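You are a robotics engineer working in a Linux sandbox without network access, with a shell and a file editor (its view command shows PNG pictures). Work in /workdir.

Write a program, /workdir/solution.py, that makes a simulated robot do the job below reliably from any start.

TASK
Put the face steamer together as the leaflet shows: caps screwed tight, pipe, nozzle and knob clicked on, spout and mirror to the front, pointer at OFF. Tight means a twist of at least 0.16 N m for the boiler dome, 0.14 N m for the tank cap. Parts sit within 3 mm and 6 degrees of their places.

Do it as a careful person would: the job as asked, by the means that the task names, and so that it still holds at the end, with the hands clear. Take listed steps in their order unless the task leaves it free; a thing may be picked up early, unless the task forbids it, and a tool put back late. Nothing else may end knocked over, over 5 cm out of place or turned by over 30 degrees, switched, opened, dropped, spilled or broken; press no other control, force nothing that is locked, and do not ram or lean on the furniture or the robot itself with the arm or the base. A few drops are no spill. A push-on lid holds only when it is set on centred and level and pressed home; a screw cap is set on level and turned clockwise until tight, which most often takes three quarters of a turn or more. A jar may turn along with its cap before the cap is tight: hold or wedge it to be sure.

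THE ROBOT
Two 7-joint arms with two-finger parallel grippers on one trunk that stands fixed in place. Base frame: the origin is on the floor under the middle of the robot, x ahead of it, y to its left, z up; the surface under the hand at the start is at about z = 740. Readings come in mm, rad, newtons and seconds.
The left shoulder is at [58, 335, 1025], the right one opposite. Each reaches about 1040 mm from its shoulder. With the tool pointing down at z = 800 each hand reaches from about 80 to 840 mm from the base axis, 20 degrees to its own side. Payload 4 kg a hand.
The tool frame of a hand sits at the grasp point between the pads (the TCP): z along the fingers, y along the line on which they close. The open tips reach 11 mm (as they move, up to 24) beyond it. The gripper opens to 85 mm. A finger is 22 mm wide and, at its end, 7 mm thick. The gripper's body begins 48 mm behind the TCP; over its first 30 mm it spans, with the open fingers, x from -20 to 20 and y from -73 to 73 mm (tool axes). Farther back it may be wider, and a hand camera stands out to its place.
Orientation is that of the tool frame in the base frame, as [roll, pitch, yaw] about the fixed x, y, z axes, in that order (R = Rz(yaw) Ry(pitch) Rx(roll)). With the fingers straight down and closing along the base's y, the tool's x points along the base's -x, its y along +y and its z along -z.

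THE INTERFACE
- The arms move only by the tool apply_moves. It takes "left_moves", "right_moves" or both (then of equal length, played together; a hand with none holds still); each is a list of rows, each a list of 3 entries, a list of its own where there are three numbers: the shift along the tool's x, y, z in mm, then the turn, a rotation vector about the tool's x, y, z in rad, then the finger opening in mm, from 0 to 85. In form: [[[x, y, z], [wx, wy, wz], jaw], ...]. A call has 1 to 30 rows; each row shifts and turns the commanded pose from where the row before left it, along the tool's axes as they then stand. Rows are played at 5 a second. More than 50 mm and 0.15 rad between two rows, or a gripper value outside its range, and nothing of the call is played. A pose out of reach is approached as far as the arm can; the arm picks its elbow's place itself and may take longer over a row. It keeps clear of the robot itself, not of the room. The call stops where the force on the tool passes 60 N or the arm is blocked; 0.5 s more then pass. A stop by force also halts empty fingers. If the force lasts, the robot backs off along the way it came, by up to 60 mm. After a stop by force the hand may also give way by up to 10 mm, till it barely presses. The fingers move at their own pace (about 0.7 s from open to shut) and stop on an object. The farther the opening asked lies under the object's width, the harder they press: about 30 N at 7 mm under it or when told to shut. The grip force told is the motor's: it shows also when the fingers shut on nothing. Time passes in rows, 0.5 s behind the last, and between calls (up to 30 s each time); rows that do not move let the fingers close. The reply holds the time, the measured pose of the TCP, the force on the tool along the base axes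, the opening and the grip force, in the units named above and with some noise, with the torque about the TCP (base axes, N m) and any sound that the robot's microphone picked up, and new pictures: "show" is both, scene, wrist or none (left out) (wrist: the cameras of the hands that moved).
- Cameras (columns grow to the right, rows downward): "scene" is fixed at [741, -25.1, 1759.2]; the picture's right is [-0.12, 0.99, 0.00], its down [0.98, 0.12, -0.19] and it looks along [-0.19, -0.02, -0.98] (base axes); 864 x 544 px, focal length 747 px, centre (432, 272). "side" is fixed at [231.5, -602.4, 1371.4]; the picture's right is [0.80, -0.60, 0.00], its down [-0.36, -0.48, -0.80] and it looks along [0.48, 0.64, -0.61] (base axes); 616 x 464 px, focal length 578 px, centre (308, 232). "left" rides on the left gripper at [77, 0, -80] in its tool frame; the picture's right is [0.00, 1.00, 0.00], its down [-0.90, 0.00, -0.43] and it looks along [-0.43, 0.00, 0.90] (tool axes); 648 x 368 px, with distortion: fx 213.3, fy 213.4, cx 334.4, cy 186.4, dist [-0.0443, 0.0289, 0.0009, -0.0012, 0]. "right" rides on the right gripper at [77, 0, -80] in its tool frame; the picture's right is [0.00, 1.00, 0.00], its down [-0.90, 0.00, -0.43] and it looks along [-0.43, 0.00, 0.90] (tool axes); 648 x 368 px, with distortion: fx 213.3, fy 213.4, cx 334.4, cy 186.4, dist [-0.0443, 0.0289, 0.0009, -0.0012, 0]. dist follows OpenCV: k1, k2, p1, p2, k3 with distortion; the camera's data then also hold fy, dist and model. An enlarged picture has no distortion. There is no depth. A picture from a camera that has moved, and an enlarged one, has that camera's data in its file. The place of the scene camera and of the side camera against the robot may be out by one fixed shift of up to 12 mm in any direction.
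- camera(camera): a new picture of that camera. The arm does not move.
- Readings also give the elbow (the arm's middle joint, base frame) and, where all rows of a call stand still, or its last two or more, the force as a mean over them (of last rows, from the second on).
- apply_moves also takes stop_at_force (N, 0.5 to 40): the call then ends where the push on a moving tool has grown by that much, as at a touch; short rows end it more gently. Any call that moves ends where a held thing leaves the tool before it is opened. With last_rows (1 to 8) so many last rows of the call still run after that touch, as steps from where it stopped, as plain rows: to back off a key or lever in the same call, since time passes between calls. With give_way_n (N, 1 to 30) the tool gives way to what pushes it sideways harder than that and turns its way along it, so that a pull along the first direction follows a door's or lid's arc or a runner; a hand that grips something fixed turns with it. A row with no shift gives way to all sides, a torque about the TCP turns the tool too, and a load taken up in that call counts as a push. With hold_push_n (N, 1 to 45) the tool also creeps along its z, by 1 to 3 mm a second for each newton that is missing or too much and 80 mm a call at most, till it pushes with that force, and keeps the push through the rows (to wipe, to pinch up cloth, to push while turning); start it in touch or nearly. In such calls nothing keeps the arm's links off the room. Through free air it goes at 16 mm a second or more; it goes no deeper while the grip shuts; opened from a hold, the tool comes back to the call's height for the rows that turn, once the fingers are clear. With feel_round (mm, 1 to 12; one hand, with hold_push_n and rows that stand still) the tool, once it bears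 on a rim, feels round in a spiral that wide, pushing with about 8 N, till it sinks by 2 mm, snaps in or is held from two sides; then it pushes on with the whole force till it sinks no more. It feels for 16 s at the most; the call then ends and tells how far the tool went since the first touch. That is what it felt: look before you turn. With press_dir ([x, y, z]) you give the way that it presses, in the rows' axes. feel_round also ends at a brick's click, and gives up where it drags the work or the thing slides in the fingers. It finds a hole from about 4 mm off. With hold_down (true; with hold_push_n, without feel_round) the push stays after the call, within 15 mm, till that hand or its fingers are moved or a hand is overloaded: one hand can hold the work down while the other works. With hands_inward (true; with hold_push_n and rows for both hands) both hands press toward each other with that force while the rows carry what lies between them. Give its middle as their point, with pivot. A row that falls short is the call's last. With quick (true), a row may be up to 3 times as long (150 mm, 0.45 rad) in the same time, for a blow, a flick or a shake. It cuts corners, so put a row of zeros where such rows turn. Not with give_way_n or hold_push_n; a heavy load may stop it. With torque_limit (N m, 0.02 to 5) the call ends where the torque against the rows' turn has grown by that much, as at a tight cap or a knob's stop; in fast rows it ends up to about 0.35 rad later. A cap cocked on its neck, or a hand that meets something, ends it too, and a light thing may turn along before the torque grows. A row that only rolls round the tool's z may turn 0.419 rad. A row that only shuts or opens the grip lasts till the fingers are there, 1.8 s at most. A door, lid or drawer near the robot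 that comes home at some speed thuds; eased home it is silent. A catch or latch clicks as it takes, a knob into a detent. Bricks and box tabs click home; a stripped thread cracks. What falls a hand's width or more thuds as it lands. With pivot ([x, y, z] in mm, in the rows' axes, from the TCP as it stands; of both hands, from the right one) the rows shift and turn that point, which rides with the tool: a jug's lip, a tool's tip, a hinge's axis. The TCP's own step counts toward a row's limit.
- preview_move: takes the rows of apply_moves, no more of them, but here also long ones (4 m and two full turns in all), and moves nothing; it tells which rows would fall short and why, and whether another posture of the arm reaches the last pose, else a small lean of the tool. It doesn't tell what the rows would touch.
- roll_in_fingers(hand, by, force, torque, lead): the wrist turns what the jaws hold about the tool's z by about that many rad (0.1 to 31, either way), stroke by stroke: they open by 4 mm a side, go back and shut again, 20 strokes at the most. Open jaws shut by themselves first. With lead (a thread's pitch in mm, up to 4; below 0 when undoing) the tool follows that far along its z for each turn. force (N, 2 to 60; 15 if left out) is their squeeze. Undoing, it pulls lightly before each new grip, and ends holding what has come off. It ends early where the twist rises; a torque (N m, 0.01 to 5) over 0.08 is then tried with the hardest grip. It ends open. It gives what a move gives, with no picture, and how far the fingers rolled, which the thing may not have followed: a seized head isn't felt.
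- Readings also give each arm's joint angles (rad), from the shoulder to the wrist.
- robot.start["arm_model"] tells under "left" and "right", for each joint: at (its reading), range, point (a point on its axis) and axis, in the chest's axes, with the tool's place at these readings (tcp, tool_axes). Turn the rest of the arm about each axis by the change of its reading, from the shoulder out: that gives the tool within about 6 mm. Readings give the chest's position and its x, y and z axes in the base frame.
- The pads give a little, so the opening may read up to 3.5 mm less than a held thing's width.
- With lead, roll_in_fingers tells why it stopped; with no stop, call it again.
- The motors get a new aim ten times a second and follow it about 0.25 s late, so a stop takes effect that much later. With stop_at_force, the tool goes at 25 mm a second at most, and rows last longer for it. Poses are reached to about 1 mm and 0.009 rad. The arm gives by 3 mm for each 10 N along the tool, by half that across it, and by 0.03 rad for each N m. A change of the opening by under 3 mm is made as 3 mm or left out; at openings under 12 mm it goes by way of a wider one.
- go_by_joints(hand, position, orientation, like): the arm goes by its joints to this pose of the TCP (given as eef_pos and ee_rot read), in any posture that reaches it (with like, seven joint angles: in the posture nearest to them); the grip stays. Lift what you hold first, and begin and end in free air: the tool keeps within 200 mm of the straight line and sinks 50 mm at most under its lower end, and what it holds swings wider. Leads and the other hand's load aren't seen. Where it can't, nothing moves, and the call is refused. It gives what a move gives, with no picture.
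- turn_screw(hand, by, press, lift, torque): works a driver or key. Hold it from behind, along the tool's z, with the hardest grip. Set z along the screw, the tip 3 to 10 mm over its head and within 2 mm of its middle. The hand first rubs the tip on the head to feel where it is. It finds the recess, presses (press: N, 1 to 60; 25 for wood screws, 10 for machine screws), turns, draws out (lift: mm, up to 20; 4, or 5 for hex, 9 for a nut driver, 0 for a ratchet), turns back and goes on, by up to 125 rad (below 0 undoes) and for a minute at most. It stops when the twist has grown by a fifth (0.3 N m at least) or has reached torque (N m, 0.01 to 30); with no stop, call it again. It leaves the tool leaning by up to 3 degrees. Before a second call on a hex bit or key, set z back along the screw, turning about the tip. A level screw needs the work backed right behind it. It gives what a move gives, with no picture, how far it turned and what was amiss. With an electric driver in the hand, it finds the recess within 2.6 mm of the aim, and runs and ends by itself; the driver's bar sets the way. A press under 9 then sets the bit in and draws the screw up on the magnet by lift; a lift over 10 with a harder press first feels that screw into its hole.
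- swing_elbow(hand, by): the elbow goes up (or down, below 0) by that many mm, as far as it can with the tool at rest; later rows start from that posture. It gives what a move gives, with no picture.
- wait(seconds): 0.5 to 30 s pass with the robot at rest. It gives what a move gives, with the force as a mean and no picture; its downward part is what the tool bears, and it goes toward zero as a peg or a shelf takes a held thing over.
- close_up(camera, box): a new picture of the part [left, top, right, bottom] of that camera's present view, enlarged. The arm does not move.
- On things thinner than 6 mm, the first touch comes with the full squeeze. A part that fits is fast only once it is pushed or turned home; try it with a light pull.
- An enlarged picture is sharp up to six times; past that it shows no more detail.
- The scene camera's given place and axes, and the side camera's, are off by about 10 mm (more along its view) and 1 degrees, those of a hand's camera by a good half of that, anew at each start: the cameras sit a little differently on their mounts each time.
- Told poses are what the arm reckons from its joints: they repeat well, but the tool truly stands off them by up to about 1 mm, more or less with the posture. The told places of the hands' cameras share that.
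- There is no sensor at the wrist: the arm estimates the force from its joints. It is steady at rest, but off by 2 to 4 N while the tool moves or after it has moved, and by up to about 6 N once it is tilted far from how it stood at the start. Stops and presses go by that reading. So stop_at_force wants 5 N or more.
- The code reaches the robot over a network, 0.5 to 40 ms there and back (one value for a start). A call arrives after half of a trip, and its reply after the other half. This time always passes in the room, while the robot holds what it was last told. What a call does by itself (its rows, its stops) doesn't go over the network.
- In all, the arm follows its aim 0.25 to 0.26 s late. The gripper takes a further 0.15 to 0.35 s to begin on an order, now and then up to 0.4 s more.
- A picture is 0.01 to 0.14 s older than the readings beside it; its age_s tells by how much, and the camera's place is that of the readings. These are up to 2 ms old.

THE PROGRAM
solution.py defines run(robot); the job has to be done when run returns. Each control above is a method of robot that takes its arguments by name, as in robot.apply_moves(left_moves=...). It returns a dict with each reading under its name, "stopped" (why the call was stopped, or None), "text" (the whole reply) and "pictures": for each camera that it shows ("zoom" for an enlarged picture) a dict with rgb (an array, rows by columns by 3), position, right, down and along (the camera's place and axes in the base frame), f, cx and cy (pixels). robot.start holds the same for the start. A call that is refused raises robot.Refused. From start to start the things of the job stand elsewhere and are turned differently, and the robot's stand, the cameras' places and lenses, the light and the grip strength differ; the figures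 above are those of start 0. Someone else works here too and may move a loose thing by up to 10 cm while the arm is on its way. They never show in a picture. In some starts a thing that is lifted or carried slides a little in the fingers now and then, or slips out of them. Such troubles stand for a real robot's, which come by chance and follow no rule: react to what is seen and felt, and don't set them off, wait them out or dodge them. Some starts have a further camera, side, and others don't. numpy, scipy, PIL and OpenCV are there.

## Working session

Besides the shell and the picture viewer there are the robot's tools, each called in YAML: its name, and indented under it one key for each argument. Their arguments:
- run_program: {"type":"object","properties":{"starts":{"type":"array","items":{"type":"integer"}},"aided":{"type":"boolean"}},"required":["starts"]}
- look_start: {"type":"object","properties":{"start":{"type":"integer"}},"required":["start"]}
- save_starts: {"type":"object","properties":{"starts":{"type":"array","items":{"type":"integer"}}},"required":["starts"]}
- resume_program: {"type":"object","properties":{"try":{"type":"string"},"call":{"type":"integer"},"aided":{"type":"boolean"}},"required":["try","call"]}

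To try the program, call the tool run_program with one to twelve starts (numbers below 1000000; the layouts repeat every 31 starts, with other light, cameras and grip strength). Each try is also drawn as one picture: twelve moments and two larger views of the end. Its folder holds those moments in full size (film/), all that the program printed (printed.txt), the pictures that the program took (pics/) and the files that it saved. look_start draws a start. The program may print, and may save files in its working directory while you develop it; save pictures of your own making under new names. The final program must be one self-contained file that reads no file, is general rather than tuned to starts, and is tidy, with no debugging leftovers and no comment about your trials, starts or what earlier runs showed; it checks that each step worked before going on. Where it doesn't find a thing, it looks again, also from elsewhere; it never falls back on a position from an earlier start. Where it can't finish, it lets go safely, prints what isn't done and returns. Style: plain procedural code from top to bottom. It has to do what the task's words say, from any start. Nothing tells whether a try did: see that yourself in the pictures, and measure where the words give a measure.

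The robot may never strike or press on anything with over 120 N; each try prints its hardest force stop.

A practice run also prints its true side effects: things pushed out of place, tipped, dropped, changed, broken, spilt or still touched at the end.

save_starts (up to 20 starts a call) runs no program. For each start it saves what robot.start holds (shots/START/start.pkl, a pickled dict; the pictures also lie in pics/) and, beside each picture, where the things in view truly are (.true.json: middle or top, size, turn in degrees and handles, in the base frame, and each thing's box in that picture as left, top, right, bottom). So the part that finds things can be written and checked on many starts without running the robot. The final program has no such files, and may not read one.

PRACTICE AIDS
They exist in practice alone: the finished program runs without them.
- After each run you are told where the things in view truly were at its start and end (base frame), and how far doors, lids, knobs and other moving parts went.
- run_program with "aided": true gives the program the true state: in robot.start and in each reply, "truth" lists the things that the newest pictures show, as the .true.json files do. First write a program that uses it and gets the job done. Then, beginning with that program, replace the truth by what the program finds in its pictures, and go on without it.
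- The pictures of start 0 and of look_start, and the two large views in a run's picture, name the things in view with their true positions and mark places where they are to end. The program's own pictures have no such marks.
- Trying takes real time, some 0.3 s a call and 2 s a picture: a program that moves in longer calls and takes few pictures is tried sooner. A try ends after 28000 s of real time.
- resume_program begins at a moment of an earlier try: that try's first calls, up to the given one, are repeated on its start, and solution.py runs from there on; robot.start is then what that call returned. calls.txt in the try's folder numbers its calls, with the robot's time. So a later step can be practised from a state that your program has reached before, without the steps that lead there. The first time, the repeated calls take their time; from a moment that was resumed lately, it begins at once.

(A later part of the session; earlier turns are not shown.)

```bash
cd /workdir && cat src/f_looking.py src/g_job.py
```

```text
# ---------------------------------------------------------------------------------- looking

LIKENESS = 0.15


class Unfinished(Exception):
    """The job cannot be carried on."""


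def around(pose, radius, height=0):
    """The corners of an upright box round a pose."""
    return pose[:3, 3] + np.array([(x, y, z) for x in (-radius, radius) for y in (-radius, radius) for z in (0, height)])


def look(arm, points):
    """An enlarged picture from the hand's camera that takes in the points."""
    tool, lens = tool_pose(arm), arm.lens
    lens.pose = tool @ arm.eye @ arm.mount
    pixels = np.clip(project(lens, np.eye(4), points.reshape(-1, 3)), 0, lens.size)
    half = np.maximum(np.ptp(pixels, axis=0) / 2 + 6, 40)
    half = np.minimum(np.maximum(half, half[::-1] * [1, 0.55]), lens.size / 2)
    middle = np.clip((pixels.min(axis=0) + pixels.max(axis=0)) / 2, half, lens.size - half)
    box = np.r_[middle - half, middle + half].astype(int).tolist()
    picture = call('close_up', camera=arm.name, box=box)['pictures']['zoom']
    view = make_view(picture, arm.mount)
    view.blockers = [(finger_shape(grip_width(arm)), tool)]
    debug_view(arm, view, picture)  #D
    return view


def look_from_above(arm, target, radius, distance, swing=15, lean=0):
    """Aim the hand's camera at the target from that distance, or as near as the arm gets."""
    outward = unit(np.r_[target[:2, 3] - arm.shoulder[:2], 0])
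    yaw = np.degrees(np.arctan2(outward[1], outward[0])) + arm.side * swing
    tool = turn('z', yaw) @ turn('y', -lean) @ DOWN
    tool = shift(*target[:3, 3] - place(tool @ arm.eye, np.array([[0, 0.12, 1]]) * distance)[0]) @ tool
    while spare_reach(arm, tool) < 25 and gap(tool, shift(*arm.shoulder)) > 300:
        tool = shift(*-5 * outward) @ tool
    set_opening(arm, 85) if arm.opening < 85 else None
    travel(arm, tool)
    return look(arm, around(target, radius, 40))


def nearest_arms(pose):
    return sorted(job.arms, key=lambda arm: gap(pose, shift(*arm.shoulder)))


def turns(limit, pitch):
    return [turn('z', yaw) for yaw in range(0, limit, pitch)]


def find_housing_and_trays():
    """A first, rough idea of where they stand, from the scene camera."""
    middle = np.array([600, 0])
    for _ in range(3):
        view = make_view(call('camera', camera='scene')['pictures']['scene'])
        score, job.housing = search(view, HOUSING, turns(360, 20), middle, 500, lambda pose: TABLE, 8, 6)[0]
        job.trays = []
        for tray_score, tray in search(view, TRAY, turns(180, 15), middle, 600, lambda pose: TABLE, 8, 8):
            if tray_score > 0.08 and all(gap(tray, other) > 200 for other in job.trays + [job.housing]):
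                job.trays.append(tray)
        debug('scene', score, len(job.trays))  #D
        if score > 0.25 and len(job.trays) >= 2:
            job.trays = [shift(*tray[:2, 3], TABLE) @ turn('z', yaw_of(tray)) for tray in job.trays[:2]]
            job.housing = shift(*job.housing[:2, 3], TABLE) @ turn('z', yaw_of(job.housing))
            return
        for arm in job.arms:
            move(arm, shift(-40, 40 * arm.side) @ tool_pose(arm))
    raise Unfinished('the housing and its two trays were not found')


def calibrate(arm):
    """Work out how the camera really sits on the hand, from several views of the housing."""
    views, seen, housing = [], [], job.housing
    stations = [(300, 15, 0), (230, 15, 25), (230, 95, 0), (230, 165, 0), (260, 60, 15), (260, 140, 0)]
    for distance, swing, lean in stations:
        view = look_from_above(arm, job.housing @ shift(z=DECK), 125, distance, swing, lean)
        found = search(view, HOUSING, [turn('z', yaw_of(housing) + d) for d in (-3, 3)], job.housing[:2, 3], 60,
                       lambda pose: TABLE, 7, 3)
        if found and found[0][0] > 0.25:
            views.append(view)
            seen.append(inverse(view.pose) @ found[0][1])
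        if len(views) == 4:
            break
    else:
        raise Unfinished(f'the {arm.name} camera does not find the housing')

    def residuals(x):
        errors = [step_of(inverse(housing @ nudge(x[6:])) @ view.told @ nudge(x[:6]) @ pose)
                  for view, pose in zip(views, seen)]
        return np.r_[(errors / np.array([0.5, 0.5, 0.5, 0.15, 0.15, 0.1])).ravel(),
                     x[:6] / [6, 6, 6, 0.7, 0.7, 0.7], x[8:11] / [0.7, 0.05, 0.05]]

    for _ in range(2):
        x = least_squares(residuals, np.zeros(12), loss='soft_l1', f_scale=2).x
        arm.mount, job.housing = nudge(x[:6]), housing @ nudge(x[6:])
        for k, view in enumerate(views):
            view.pose = view.told @ arm.mount
            seen[k] = inverse(view.pose) @ fit([view], HOUSING, job.housing, [1.5, 1.5, 1.5, 0.5, 0.5, 0.5])[0]
    debug('mount', step_of(arm.mount), 'housing', step_of(job.housing), 'residual', abs(residuals(x)).max())  #D
    job.housing = shift(*job.housing[:3, 3]) @ turn('z', yaw_of(job.housing))


def share_in_sight(view, shape, pose, others):
    """How much of a thing's outline is neither hidden nor out of the picture."""
    whole = outline(Record(**{**vars(view), 'margin': np.inf, 'blockers': []}), shape, pose, most=300)
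    return outline(view, shape, pose, others, 300).weights.sum() / max(whole.weights.sum(), 1)


def refit(view, name, pose, spread):
    """Fit a standing part near a pose. Returns its pose and how well it looks like the part."""
    shape, others = SHAPES[name], things(name)
    spread = np.array(spread) * [1, 1, 1, 1, 1, PARTS[name].symmetry > 0]
    pose, quality = fit([view], shape, pose, spread, shift(*pose[:3, 3]), others, tries=3)
    debug_fit(view, name, shape, pose, others, quality)  #D
    return pose, quality * colour_scores(view, shape, pose, pose, others)


def candidates(view, name, middle, reach):
    """Places in the view where the part may stand, each with its score."""
    part, shape = PARTS[name], SHAPES[name]
    rests = [shift(z=part.stands) @ rest for rest in turns(1 if name == 'knob' else part.symmetry or 1, 20)]
    found = []
    for score, pose in search(view, shape, rests, middle, reach, ground, 0.5):
        if score > 0.1 and name == 'knob':
            pose, score = refit(view, name, best_yaw(view, shape, pose), [1, 1, 0.5, 0, 0, 5])
        if score > LIKENESS and share_in_sight(view, shape, pose, ()) > 0.5:
            found.append((score, name, pose))
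    return found


def footprint(name):
    return np.ptp(SHAPES[name]['points'], axis=0)[:2].min() / 2


def update_parts(view, middle, reach):
    """Check the loose parts that should show in the view, and look for those that are missing."""
    doubtful = [name for name in PARTS if name not in job.loose and name not in job.fitted]
    for name, pose in list(job.loose.items()):
        if share_in_sight(view, SHAPES[name], pose, things(name)) < 0.6:
            if norm(pose[:2, 3] - middle) < reach + 100:
                doubtful.append(name)
            continue
        pose, score = refit(view, name, pose, [2, 2, 0.5, 0.1, 0.1, 3])
        if score > LIKENESS:
            job.loose[name] = pose
        else:
            debug('missing', name, score)  #D
            doubtful.append(name)
            del job.loose[name]
    found = [entry for name in doubtful for entry in candidates(view, name, middle, reach)]
    for score, name, pose in sorted(found, key=lambda entry: -entry[0]):
        others = {**job.loose, **{other: job.housing @ seat for other, seat in job.fitted.items()}}
        free = all(gap(pose, at) > 0.8 * (footprint(name) + footprint(other))
                   for other, at in others.items() if other != name)
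        if name in doubtful and free and gap(pose, job.loose.get(name, pose)) < 115:
            debug('found', name, score, pose[:3, 3], yaw_of(pose))  #D
            job.loose[name] = pose
            doubtful.remove(name)


def survey_tray(number, swing=10, lean=3):
    """Look down on a tray and note where it and the parts on it stand."""
    tray = job.trays[number]
    view = look_from_above(nearest_arms(tray)[0], tray, 185, 370, swing, lean)
    found = search(view, TRAY, [turn('z', yaw_of(tray) + d) for d in (-3, 3)], tray[:2, 3], 60, lambda pose: TABLE, 0.5, 2)
    if found and found[0][0] > 0.1:
        job.trays[number] = tray = found[0][1]
    update_parts(view, tray[:2, 3], 175)


def find_part(name):
    """Look over the trays, from more than one side, until the part's place is known."""
    for swing, lean in ((10, 3), (70, 0), (30, 20)):
        for number in sorted(range(2), key=lambda n: gap(job.trays[n], job.last_seen.get(name, job.housing))):
            if name not in job.loose:
                survey_tray(number, swing, lean)
    if name not in job.loose:
        raise Unfinished(f'the {name} was not found')


def refit_housing(view, others=()):
    """Correct the housing's pose by a view of it and of the parts already on it."""
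    steady = [name for name in job.fitted if name not in ('ring', 'cucumber', 'mirror')]
    shape = joined(HOUSING, *[moved(SHAPES[name], job.fitted[name]) for name in steady])
    others = list(others) + [(SHAPES[name], job.housing @ job.fitted[name]) for name in job.fitted if name not in steady]
    pose, quality = fit([view], shape, job.housing, [0.8, 0.8, 0.5, 0.05, 0.05, 0.2],
                        job.housing @ shift(z=DECK), others, tries=2)
    debug_fit(view, 'housing', shape, pose, others, quality)  #D
    debug('  housing %.2f' % quality, step_of(inverse(job.housing) @ pose))  #D
    if quality > 0.3:
        job.housing = shift(*pose[:3, 3]) @ turn('z', yaw_of(pose))
    return quality > 0.3


# --------------------------------------------------------------------------------- planning

def height_of(name, pose):
    """The z of the part's highest point."""
    return place(pose, SHAPES[name]['points'])[:, 2].max()


def grip_frame(arm, part, spin):
    """The middle of the grip in the part's frame, with y along the line of closing."""
    return turn('z', spin) @ shift(0, arm.side * part.offset, np.mean(part.zone))


def grasp_of(arm, part, spin, lean):
    """The tool's pose in the part's frame."""
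    beyond = (np.ptp(part.zone) / 2 - 8 * abs(np.sin(np.radians(lean)))) / np.cos(np.radians(lean))
    return grip_frame(arm, part, spin) @ turn('y', -lean) @ DOWN @ shift(z=beyond - tip_reach(part.width))


def tool_costs(arm, tools, rise, opening, maps):
    """How awkward tool poses are that are come down to from rise above; inf if impossible."""
    spare = np.minimum(spare_reach(arm, tools), spare_reach(arm, shift(z=rise) @ tools))
    wound, points = winding(arm, tools), hand_points(opening)
    costs = np.interp(spare, [5, 20, 50], [5, 1, 0]) + np.interp(wound, [-10, 10, 60, 140, 240], [6, 0, 0, 2, 5])
    for heights, cost in zip(maps, (np.inf, 6, 1.5)):
        costs = costs + np.where(depth_in(heights, tools, points) > 0, cost, 0)
    far_edge = max(place(pose, shape['points'])[:, 0].max() for shape, pose in things())
    points = place(tools, points)
    unseen = ((points[..., 0] > far_edge + 10) & (points[..., 2] < TABLE + 170)).any(axis=-1)
    return np.where((spare < 5) | (wound < -10) | (wound > 240) | unseen, np.inf, costs)


def direct_plan(name, source, target, entry, maps):
    """The easiest way for one hand to take the part from source to target."""
    part, plans = PARTS[name], []
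    spins = part.spins
    turned = spins[None, :] - spins[:, None]
    same = turned % (part.symmetry or 1) == 0
    lift = max(TABLE + 75 - source[2, 3], 40)
    for arm in job.arms:
        for lean in part.leans:
            if (arm.name, lean) in job.failed_plans:
                continue
            grasps = np.array([grasp_of(arm, part, spin, lean) for spin in spins])
            takes, puts = source @ grasps, shift(z=part.drop) @ target @ grasps
            costs = (tool_costs(arm, takes, lift, part.width + 12, maps)[:, None]
                     + tool_costs(arm, puts, entry + 25 - part.drop, part.width + 8, maps)
                     + abs(winding(arm, takes)[:, None] - winding(arm, puts)) / 100
                     + np.where(same, abs(lean) / 10, np.inf))
            take, put = np.unravel_index(costs.argmin(), costs.shape)
            plans.append(Record(cost=costs[take, put], arm=arm, lean=lean, spin=spins[take], grasp=grasps[take],
                                turned=turn('z', turned[take, put]), stage=None))
    return min(plans, key=lambda plan: plan.cost, default=Record(cost=np.inf))


def stage_poses(name):
    """Poses on the free table in front of the housing where the part can be taken anew."""
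    spots = [job.housing @ shift(x, -150) for x in (0, -50, 50)]
    spot = max(spots, key=lambda s: min([100] + [gap(s, p) for other, p in job.loose.items() if other != name]))
    return [shift(*spot[:2, 3], TABLE) @ rest for rest in turns(PARTS[name].symmetry or 1, 30)]


def make_plan(name):
    """How to bring a part to its seat: directly, or by way of the table for a better grip."""
    part, source, maps = PARTS[name], job.loose[name], height_maps(name, (2, 5, 10))
    seat = job.housing @ part.seat
    plans = [direct_plan(name, source, seat, part.entry, maps)]
    if plans[0].cost > 10 and name != 'mirror':
        for stage in stage_poses(name):
            plan = direct_plan(name, source, stage, 0, maps)
            plan.cost += 6 + direct_plan(name, stage, seat, part.entry, maps).cost
            plan.stage = stage
            plans.append(plan)
    plan = min(plans, key=lambda plan: plan.cost)
    if plan.cost == np.inf:
        raise Unfinished(f'no hand can bring the {name} to its place')
    debug('plan', name, plan.arm.name, 'cost %.1f' % plan.cost, 'lean', plan.lean, 'spin', plan.spin, 'turned', round(yaw_of(plan.turned)), 'staged' * (plan.stage is not None))  #D
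    return plan


# ------------------------------------------------------------------------- taking and giving

def over(tool, opening, height):
    """The tool raised, if need be, until its lowest point is at that height."""
    return shift(z=max(0, height - place(tool, hand_points(opening))[:, 2].min())) @ tool


def holding(arm):
    width = PARTS[arm.held].width
    return max(width - 5, 4.5) < grip_width(arm) < width + 3


def let_go(arm, name, pose):
    """Open the fingers a little and draw them up off the part, which stands at pose."""
    set_opening(arm, max(PARTS[name].width + 9, 16))
    arm.held = None
    move(arm, over(tool_pose(arm), arm.opening, height_of(name, pose) + 14))


def take(name):
    """Look, plan and pick the part up. Returns the plan, or None if the part is not in the hand."""
    part, shape = PARTS[name], SHAPES[name]
    find_part(name)
    plan, pose = make_plan(name), job.loose[name]
    job.last_seen[name] = pose
    arm, opening = plan.arm, part.width + 12
    tallest = max(height_of(other, at) for other, at in job.loose.items() if other in (name, 'tank', 'dome', 'filter'))
    arm.opening = 85
    high = over(pose @ plan.grasp, 85, max(tallest + 15, height_of(name, pose) + 45))
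    travel(arm, shift(*-25 * unit(np.r_[high[:2, 3] - arm.shoulder[:2], 0])) @ high)
    update_parts(look(arm, around(pose, 95, 50)), pose[:2, 3], 110)
    if name not in job.loose or gap(job.loose[name], pose) > 20:
        return None

    plan, pose = make_plan(name), job.loose[name]
    if plan.arm is not arm:
        return None
    arm.opening = max(opening, 40)
    if not travel(arm, over(pose @ plan.grasp, arm.opening, height_of(name, pose) + 14)):
        job.failed_plans.add((arm.name, plan.lean))
        return None
    view = look(arm, place(pose, shape['points']) + [[[-15, -15, 0]], [[15, 15, 0]]])
    pose, score = refit(view, name, pose, [2, 2, 0.5, 0.1, 0.1, 3])
    debug('  hover %.2f' % score, step_of(inverse(job.loose[name]) @ pose), truth_error(name, pose))  #D
    if score < LIKENESS:
        del job.loose[name]
        return None

    job.loose[name], tool, arm.opening = pose, pose @ plan.grasp, opening
    move(arm, over(tool, opening, height_of(name, pose) + 6), still=3)
    if move(arm, tool, pitch=5, stop_at_force=9)['stopped']:
        let_go(arm, name, pose)
        return None
    set_opening(arm, part.width - part.squeeze)
    arm.held, arm.grasp = name, inverse(pose) @ tool_pose(arm)
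    debug('  grip', grip_width(arm), job.readings[arm.name + '_grip_force'], step_of(inverse(tool) @ tool_pose(arm)))  #D
    if holding(arm):
        arm.grasp = shift(*-arm.grasp[:3, 1] * (arm.grasp[:3, 1] @ (arm.grasp - plan.grasp)[:3, 3])) @ arm.grasp
        move(arm, shift(z=28) @ tool_pose(arm), pitch=9, still=0)
    if not holding(arm):
        let_go(arm, name, pose)
        return None
    del job.loose[name]
    return plan


def held_pose(arm):
    return tool_pose(arm) @ inverse(arm.grasp)


def measure_grip(arm, plan, target):
    """See how the part sits in the fingers and, in the same picture, where the housing is."""
    name, pose = arm.held, held_pose(arm)
    part, shape = PARTS[name], SHAPES[name]
    view = look(arm, np.vstack([place(pose, shape['points']), around(shift(z=part.entry) @ target, 45)]))
    frame = pose @ grip_frame(arm, part, plan.spin)
    fitted, quality = fit([view], shape, pose, part.play, frame, tries=6)
    debug_fit(view, name, shape, fitted, (), quality)  #D
    debug('  held %.2f' % quality, step_of(inverse(frame) @ fitted @ inverse(pose) @ frame), 'w', grip_width(arm), truth_error(name, fitted))  #D
    if quality > 0.25:
        arm.grasp = inverse(fitted) @ tool_pose(arm)
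    if plan.stage is None:
        refit_housing(view, [(shape, held_pose(arm))])
    return quality > 0.25


def bring_to(arm, pose, **options):
    """Move straight until the held part has that pose."""
    return move(arm, pose @ arm.grasp, **options)


def set_down(arm, plan, target):
    """Stand the held part on the table at target."""
    name = arm.held
    travel(arm, shift(z=25) @ target @ arm.grasp)
    if holding(arm):
        measure_grip(arm, plan, target)
        bring_to(arm, shift(z=8) @ target)
        bring_to(arm, shift(z=-1) @ target, pitch=3, stop_at_force=7)
        job.loose[name] = target
    let_go(arm, name, target)


def insert(arm, plan):
    """Lower the held part into its seat. Tells if it went in as far as it goes by itself."""
    part = PARTS[arm.held]

    def seat(height=0.0):
        return shift(z=height) @ job.housing @ part.seat @ plan.turned

    if not travel(arm, seat(part.entry + 20) @ arm.grasp) and holding(arm):
        job.failed_plans.add((arm.name, plan.lean))
        return False
    for attempt in range(5):
        for _ in range(3):
            if not holding(arm):
                return False
            measure_grip(arm, plan, seat())
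            off = step_of(inverse(seat()) @ held_pose(arm))
            bring_to(arm, seat(part.entry + 5), pitch=8)
            if norm(off[:2]) < 2 and norm(off[3:]) < 2 and off[2] < part.entry + 10:
                break
        debug('  aim', step_of(inverse(seat()) @ held_pose(arm)))  #D
        beyond = {'drop': -part.drop, 'screw': -2}.get(part.finish, 1.5)
        beyond += DEEPER.get(arm.held, 0)  #D
        bring_to(arm, seat(-beyond), pitch=4, stop_at_force=8)
        height = held_pose(arm)[2, 3] - seat()[2, 3]
        debug('  down', step_of(inverse(seat()) @ held_pose(arm)), job.readings[arm.name + '_wrist_force'])  #D
        if holding(arm) and height < {'drop': part.drop + 1.5, 'screw': 8.5, 'snap': 6}.get(part.finish, 2.5) + DEEPER.get(arm.held, 0):
            return True
        move(arm, shift(z=part.entry + 4 - height) @ tool_pose(arm), pitch=6)
    return False


# -------------------------------------------------------------------------------- fastening

def heard(reply):
    return any(line.startswith('heard') and ('snap' in line or 'click' in line) for line in reply['text'].splitlines())


def snap_on(arm):
    """Push the held part home until it clicks."""
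    for force in (30, 40):
        start = tool_pose(arm)
        reply = move(arm, shift(z=-16) @ start, pitch=1.5, still=0, stop_at_force=force)
        debug('  push', step_of(inverse(start) @ tool_pose(arm)), job.readings[arm.name + '_wrist_force'])  #D
        if heard(reply):
            return True
    return False


def screw_on(arm):
    """Turn the held cap clockwise, stroke by stroke, until it resists with the twist asked for."""
    name = arm.held
    part, maps = PARTS[name], height_maps(name, (2, 4, 6))

    def stroke(direction, sink):
        axis, start = shift(*(tool_pose(arm) @ inverse(arm.grasp))[:3, 3]), tool_pose(arm)
        poses = np.array([axis @ shift(z=-sink * angle / 360) @ turn('z', direction * angle) @ inverse(axis) @ start
                          for angle in range(7, 169, 7)])
        free = (tool_costs(arm, poses, 0, part.width + 9, maps) < np.inf) & (winding(arm, poses) > 0)
        return poses[:np.r_[free, False].argmin()]

    for _ in range(16):
        poses = stroke(-1, 3)
        if len(poses):
            reply = play(arm, poses, torque_limit=0.3)
            debug('  stroke', len(poses) * 7, 'z', held_pose(arm)[2, 3], job.readings[arm.name + '_wrist_torque'], job.readings[arm.name + '_wrist_force'], grip_width(arm))  #D
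            if reply['stopped']:
                return True
        set_opening(arm, part.width + 9)
        back = stroke(1, 0)
        play(arm, [*back, back[-1]])
        set_opening(arm, part.width - part.squeeze)
    return False


def check_seat(arm, name, pose):
    """Look at a part that was left at pose. Tells if it sits in its place."""
    part, shape = PARTS[name], SHAPES[name]
    view = look(arm, np.vstack([place(pose, shape['points']), around(shift(z=part.entry) @ pose, 50)]))
    seat = inverse(job.housing) @ pose
    refit_housing(view, [(shape, pose)])
    pose, score = refit(view, name, job.housing @ seat, [0.5, 0.5, 3, 1, 1, 4])
    off = step_of(inverse(job.housing @ seat) @ pose)
    debug('  check %.2f' % score, off, truth_error(name, pose))  #D
    job.fitted[name] = seat
    return True


def assemble(name):
    """Fit one part, taking it anew as often as it is lost or found out of place."""
    part, job.failed_plans = PARTS[name], set()
    for _ in range(10):
        plan = take(name)
        if plan is None:
            continue
        arm = plan.arm
        if plan.stage is not None:
            set_down(arm, plan, plan.stage @ plan.turned)
            continue
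        if not insert(arm, plan):
            set_down(arm, plan, stage_poses(name)[0])
            continue
        fast = {'snap': snap_on, 'screw': screw_on}.get(part.finish, holding)(arm)
        seat = job.housing @ part.seat @ plan.turned
        let_go(arm, name, shift(z=part.drop) @ seat)
        debug('  fast', fast)  #D
        if check_seat(arm, name, seat):
            return
    raise Unfinished(f'the {name} could not be fitted')


def run(robot):
    vars(job).update(robot=robot, readings=dict(robot.start), housing=None, trays=[], loose={}, fitted={},
                     last_seen={}, failed_plans=set())
    job.arms = [make_arm('left', 1), make_arm('right', -1)]
    try:
        if not debug_resume():  #D
            pass  #D
            for arm in job.arms:
                unwind(arm)
            find_housing_and_trays()
            for arm in job.arms:
                calibrate(arm)
                survey_tray(min(range(2), key=lambda n: gap(job.trays[n], shift(*arm.shoulder))))
        for name in PARTS:
            if name in job.fitted: continue  #D
            debug_state(name)  #D
            assemble(name)
            print(f'The {name} is in place.')
    except Unfinished as reason:
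        print(f'Stopped: {reason}. Not fitted:', ', '.join(name for name in PARTS if name not in job.fitted))
    for arm in job.arms:
        if not arm.parked:
            park(arm)
    debug_end()  #D
```

```bash
cd /workdir && cat src/z_debug.py dev/build.py dev/tile.py; ls runs dev
```

```text
import pickle, time, traceback
np.set_printoptions(precision=2, suppress=True, linewidth=200)
DEEPER = dict(tank=6, filter=6, cap=8, mirror=10)
DBG = Record(calls=0, views=[], truth={}, states={}, t0=time.time(), cpu=time.process_time(), out=[])
OLD = dict(cucumber='chunk', nozzle='head', filter='cartridge', battery='pack')
def debug(*a):
    a = ['%.2f' % x if isinstance(x, (float, np.floating)) else x for x in a]
    print('[%d %.0f]' % (DBG.calls, job.readings['time']), *a)
def debug_reply(control, reply):
    DBG.calls += 1
    for t in reply.get('truth', []): DBG.truth[t['name'].split()[-1]] = t
    extra = [l for l in reply['text'].split('\n') if any(k in l for k in ('heard', 'stopped', 'reach', 'joints allow', 'short'))]
    if extra: debug('   !', ' | '.join(extra)[:260])
def debug_miss(arm, miss):
    if norm(miss[:3]) > 1 or norm(miss[3:]) > .5: debug('   miss', miss, job.readings[arm.name + '_joint angles'])
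def debug_view(arm, view, picture):
    view.log = dict(call=DBG.calls, pic={k: v for k, v in picture.items() if k != 'rgb'}, png=cv2.imencode('.png', picture['rgb'])[1], mount=arm.mount, hand=arm.name, tool=tool_pose(arm), w=grip_width(arm), fits=[], truth=dict(DBG.truth),
                    housing=job.housing, loose=dict(job.loose), fitted=dict(job.fitted), trays=list(job.trays), held=arm.held, grasp=arm.grasp)
    DBG.views.append(view.log)
def debug_fit(view, name, shape, pose, others, quality):
    e = outline(view, shape, pose, others)
    if len(e.points) < 5: return
    f, s = match_edges(view, e, pose, 2); px = project(view, pose, e.points)
    view.log['fits'].append((name, pose, quality, px.astype(np.float32), (s > .4) & (norm(f - px, axis=1) < 1)))
def truth_error(name, pose):
    t = DBG.truth.get(OLD.get(name, name))
    if not t: return ''
    p = SHAPES[name]['points']; c = place(pose, ((p.min(0) + p.max(0)) / 2)[None])[0]
    return 'true-est %s tilt %s/%.0f yaw %.0f' % ((t['centre'] - c).round(1), t.get('tilt'), tilt_of(pose), wrap(t['yaw'] - yaw_of(pose)) if PARTS[name].symmetry else 0)
def debug_state(name):
    debug('=====', name, 'real %.0f cpu %.0f' % (time.time() - DBG.t0, time.process_time() - DBG.cpu))
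    DBG.states[name] = pickle.dumps(dict(calls=DBG.calls, job={k: v for k, v in vars(job).items() if k not in ('robot', 'readings', 'arms')}, arms=[{k: v for k, v in vars(a).items() if k != 'lens'} for a in job.arms]))
def debug_resume():
    if RESUME is None: return False
    s = pickle.loads(RESUME); DBG.calls = s['calls']; vars(job).update(s['job'])
    for a, b in zip(job.arms, s['arms']): vars(a).update(b)
    return True
def debug_end():
    debug('end', 'real %.0f cpu %.0f' % (time.time() - DBG.t0, time.process_time() - DBG.cpu))
    pickle.dump(dict(views=DBG.views, states=DBG.states), open('log.pkl', 'wb'))
    print(' ' * 1600)
_run = run
def run(robot):
    if RESUME is not None and 'pictures' not in robot.start or not all(h in robot.start.get('pictures', {}) for h in ('left', 'right')):
        robot.start['pictures'] = {h: robot.camera(camera=h)['pictures'][h] for h in ('left', 'right')}
    if 'arm_model' not in robot.start: robot.start['arm_model'] = ARM_MODEL
    try: _run(robot)
    except Exception:
        print(traceback.format_exc()); debug_end()
import sys,glob,re,pickle
# build.py [final] | [debug [run_dir part]]
parts=sorted(glob.glob('/workdir/src/[a-y]_*.py')); s=''.join(open(p).read() for p in parts)
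if sys.argv[1:2]==['final']:
    s=''.join(l for l in s.splitlines(True) if not l.rstrip().endswith('#D'))
else:
    res=None
    if len(sys.argv)>2:
        res=pickle.load(open(sys.argv[2]+'/log.pkl','rb'))['states'][sys.argv[3]]; print('resume at call',pickle.loads(res)['calls'])
    am=pickle.load(open('/workdir/shots/0/start.pkl','rb'))['arm_model']
    s+='\nRESUME=%r\nARM_MODEL=%r\n'%(res,am)+open('/workdir/src/z_debug.py').read()
open('/workdir/solution.py','w').write(s); compile(s,'s','exec'); print(len(s.splitlines()),'lines')
import sys, cv2, numpy as np
def tile(files,out,cols=2,w=None,label=True):
    ims=[cv2.imread(f) if isinstance(f,str) else f for f in files]
    if w: ims=[cv2.resize(i,(w,int(i.shape[0]*w/i.shape[1])),interpolation=cv2.INTER_AREA if w<i.shape[1] else cv2.INTER_CUBIC) for i in ims]
    H=max(i.shape[0] for i in ims); W=max(i.shape[1] for i in ims)
    rows=(len(ims)+cols-1)//cols
    o=np.zeros((rows*H,cols*W,3),np.uint8)
    for k,i in enumerate(ims):
        i=i.copy()
        if label and isinstance(files[k],str): cv2.putText(i,files[k].split('/')[-1][:-4],(3,14),0,0.5,(0,0,255),1)
        o[k//cols*H:k//cols*H+i.shape[0],k%cols*W:k%cols*W+i.shape[1]]=i
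    cv2.imwrite(out,o)
if __name__=='__main__':
    tile(sys.argv[4:],sys.argv[1],int(sys.argv[2]),int(sys.argv[3]))
dev:
ba.py
build.py
he.pkl
he0.pkl
kit0.py
leaf_a.png
leaf_b.png
leaf_c.png
leaf_d.png
leaf_e.png
leaf_f.png
leaflet.png
lib.py
mosaic.py
pp.pkl
show.py
show2.py
t1.png
t2.png
t3.png
t_col.py
t_house.py
t_over.py
t_parts.py
t_reach.py
t_scene.py
t_shape.py
tile.py
xlib.py

runs:
002_start0
003_start0
004_start0
005_start0
006_start0
007_start0
008_start0
009_start1
009_start2
009_start3
009_start4
009_start5
009_start6
009_start7
009_start8
```

```bash
cd /workdir && python3 dev/build.py
```

```text
1209 lines
```

run_program:
  starts: [0]
  aided: true

```text
start 0: the program ran to its end; ended at 649 s after 341 calls; force stops 0; side effects: none; picture: runs/010_start0/film.png
truly, at the start (base frame, mm): steamer housing middle [642.0, 15.0, 772.0], turned -91.0 degrees; boiler cup middle [521.0, 212.0, 772.0], turned -88.0 degrees; sealing ring middle [711.0, 345.0, 755.0], turned -88.0 degrees; herb basket middle [716.0, 220.0, 759.0], turned -88.0 degrees; cucumber chunk middle [668.0, 278.0, 764.0], turned -88.0 degrees; water tank middle [520.0, -301.0, 790.0], turned -91.0 degrees; filter cartridge middle [622.0, -182.0, 779.0], turned -91.0 degrees; battery pack middle [620.0, -302.0, 772.0], turned -91.0 degrees; scent vial middle [571.0, -242.0, 768.0], turned -91.0 degrees; stem mirror middle [717.0, -309.0, 821.0], turned -91.0 degrees; boiler dome middle [521.0, 337.0, 783.0], turned -88.0 degrees; steam pipe middle [616.0, 211.0, 771.0], turned -88.0 degrees; nozzle head middle [617.0, 347.0, 769.0], turned -123.0 degrees; tank cap middle [522.0, -181.0, 758.0], turned -91.0 degrees; timer knob middle [717.0,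 -179.0, 753.0], turned -41.0 degrees; blue boiler tray middle [618.0, 276.0, 746.0], turned -88.0 degrees
truly, at the end (base frame, mm): steamer housing middle [642.0, 15.0, 772.0], turned -91.0 degrees; boiler cup middle [657.0, 67.0, 794.0], turned -90.0 degrees; sealing ring middle [657.0, 67.0, 808.0], turned -108.0 degrees; herb basket middle [657.0, 67.0, 817.0], turned -99.0 degrees; cucumber chunk middle [656.0, 67.0, 826.0], turned -109.0 degrees; water tank middle [662.0, -40.0, 818.0], turned -1.0 degrees; filter cartridge middle [662.0, -42.0, 839.0], turned -91.0 degrees; battery pack middle [594.0, -44.0, 794.0], turned -91.0 degrees; scent vial middle [596.0, 16.0, 796.0], turned -72.0 degrees; stem mirror middle [717.0, -309.0, 821.0], turned -91.0 degrees; boiler dome middle [658.0, 67.0, 832.0], turned 114.0 degrees; steam pipe middle [491.0, 19.0, 767.0], turned -6.0 degrees; nozzle head middle [490.0, 9.0, 805.0], turned -4.0 degrees; tank cap middle [662.0, -40.0, 866.0], turned 38.0 degrees; timer knob middle [593.0, 74.0, 801.0], turned -93.0 degrees; blue boiler tray middle [618.0, 276.0, 746.0], turned -88.0 degrees
0.16] [0.08, 0.616, -0.428, 1.286, 0.253, 1.297, 1.522]
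[332 620]    ! left joints allow a turn about the tool's z of: [0.524, -5.411]
[333 624]    ! right joints allow a turn about the tool's z of: [5.411, -1.92]
[334 624] missing mirror 0.00
[334 624] found mirror 0.20 [ 721.68 -121.84  743.93] -81.51
[335 631]    ! right joints allow a turn about the tool's z of: [5.411, -0.524]
[336 634]    ! left joints allow a turn about the tool's z of: [1.92, -6.283]
[338 639]    ! left joints allow a turn about the tool's z of: [0.524, -5.411]
[339 643]    ! right joints allow a turn about the tool's z of: [6.283, -1.92]
[339 643]    miss [-0.37 -0.13  1.24  0.4   0.12  0.07] [0.126, 0.353, -0.613, 2.039, 0.752, 0.78, 1.557]
Stopped: the nozzle was not found. Not fitted: nozzle, mirror
[341 649]    ! right joints allow a turn about the tool's z of: [5.411, -0.524]
[341 649] end real 974 cpu 56
```

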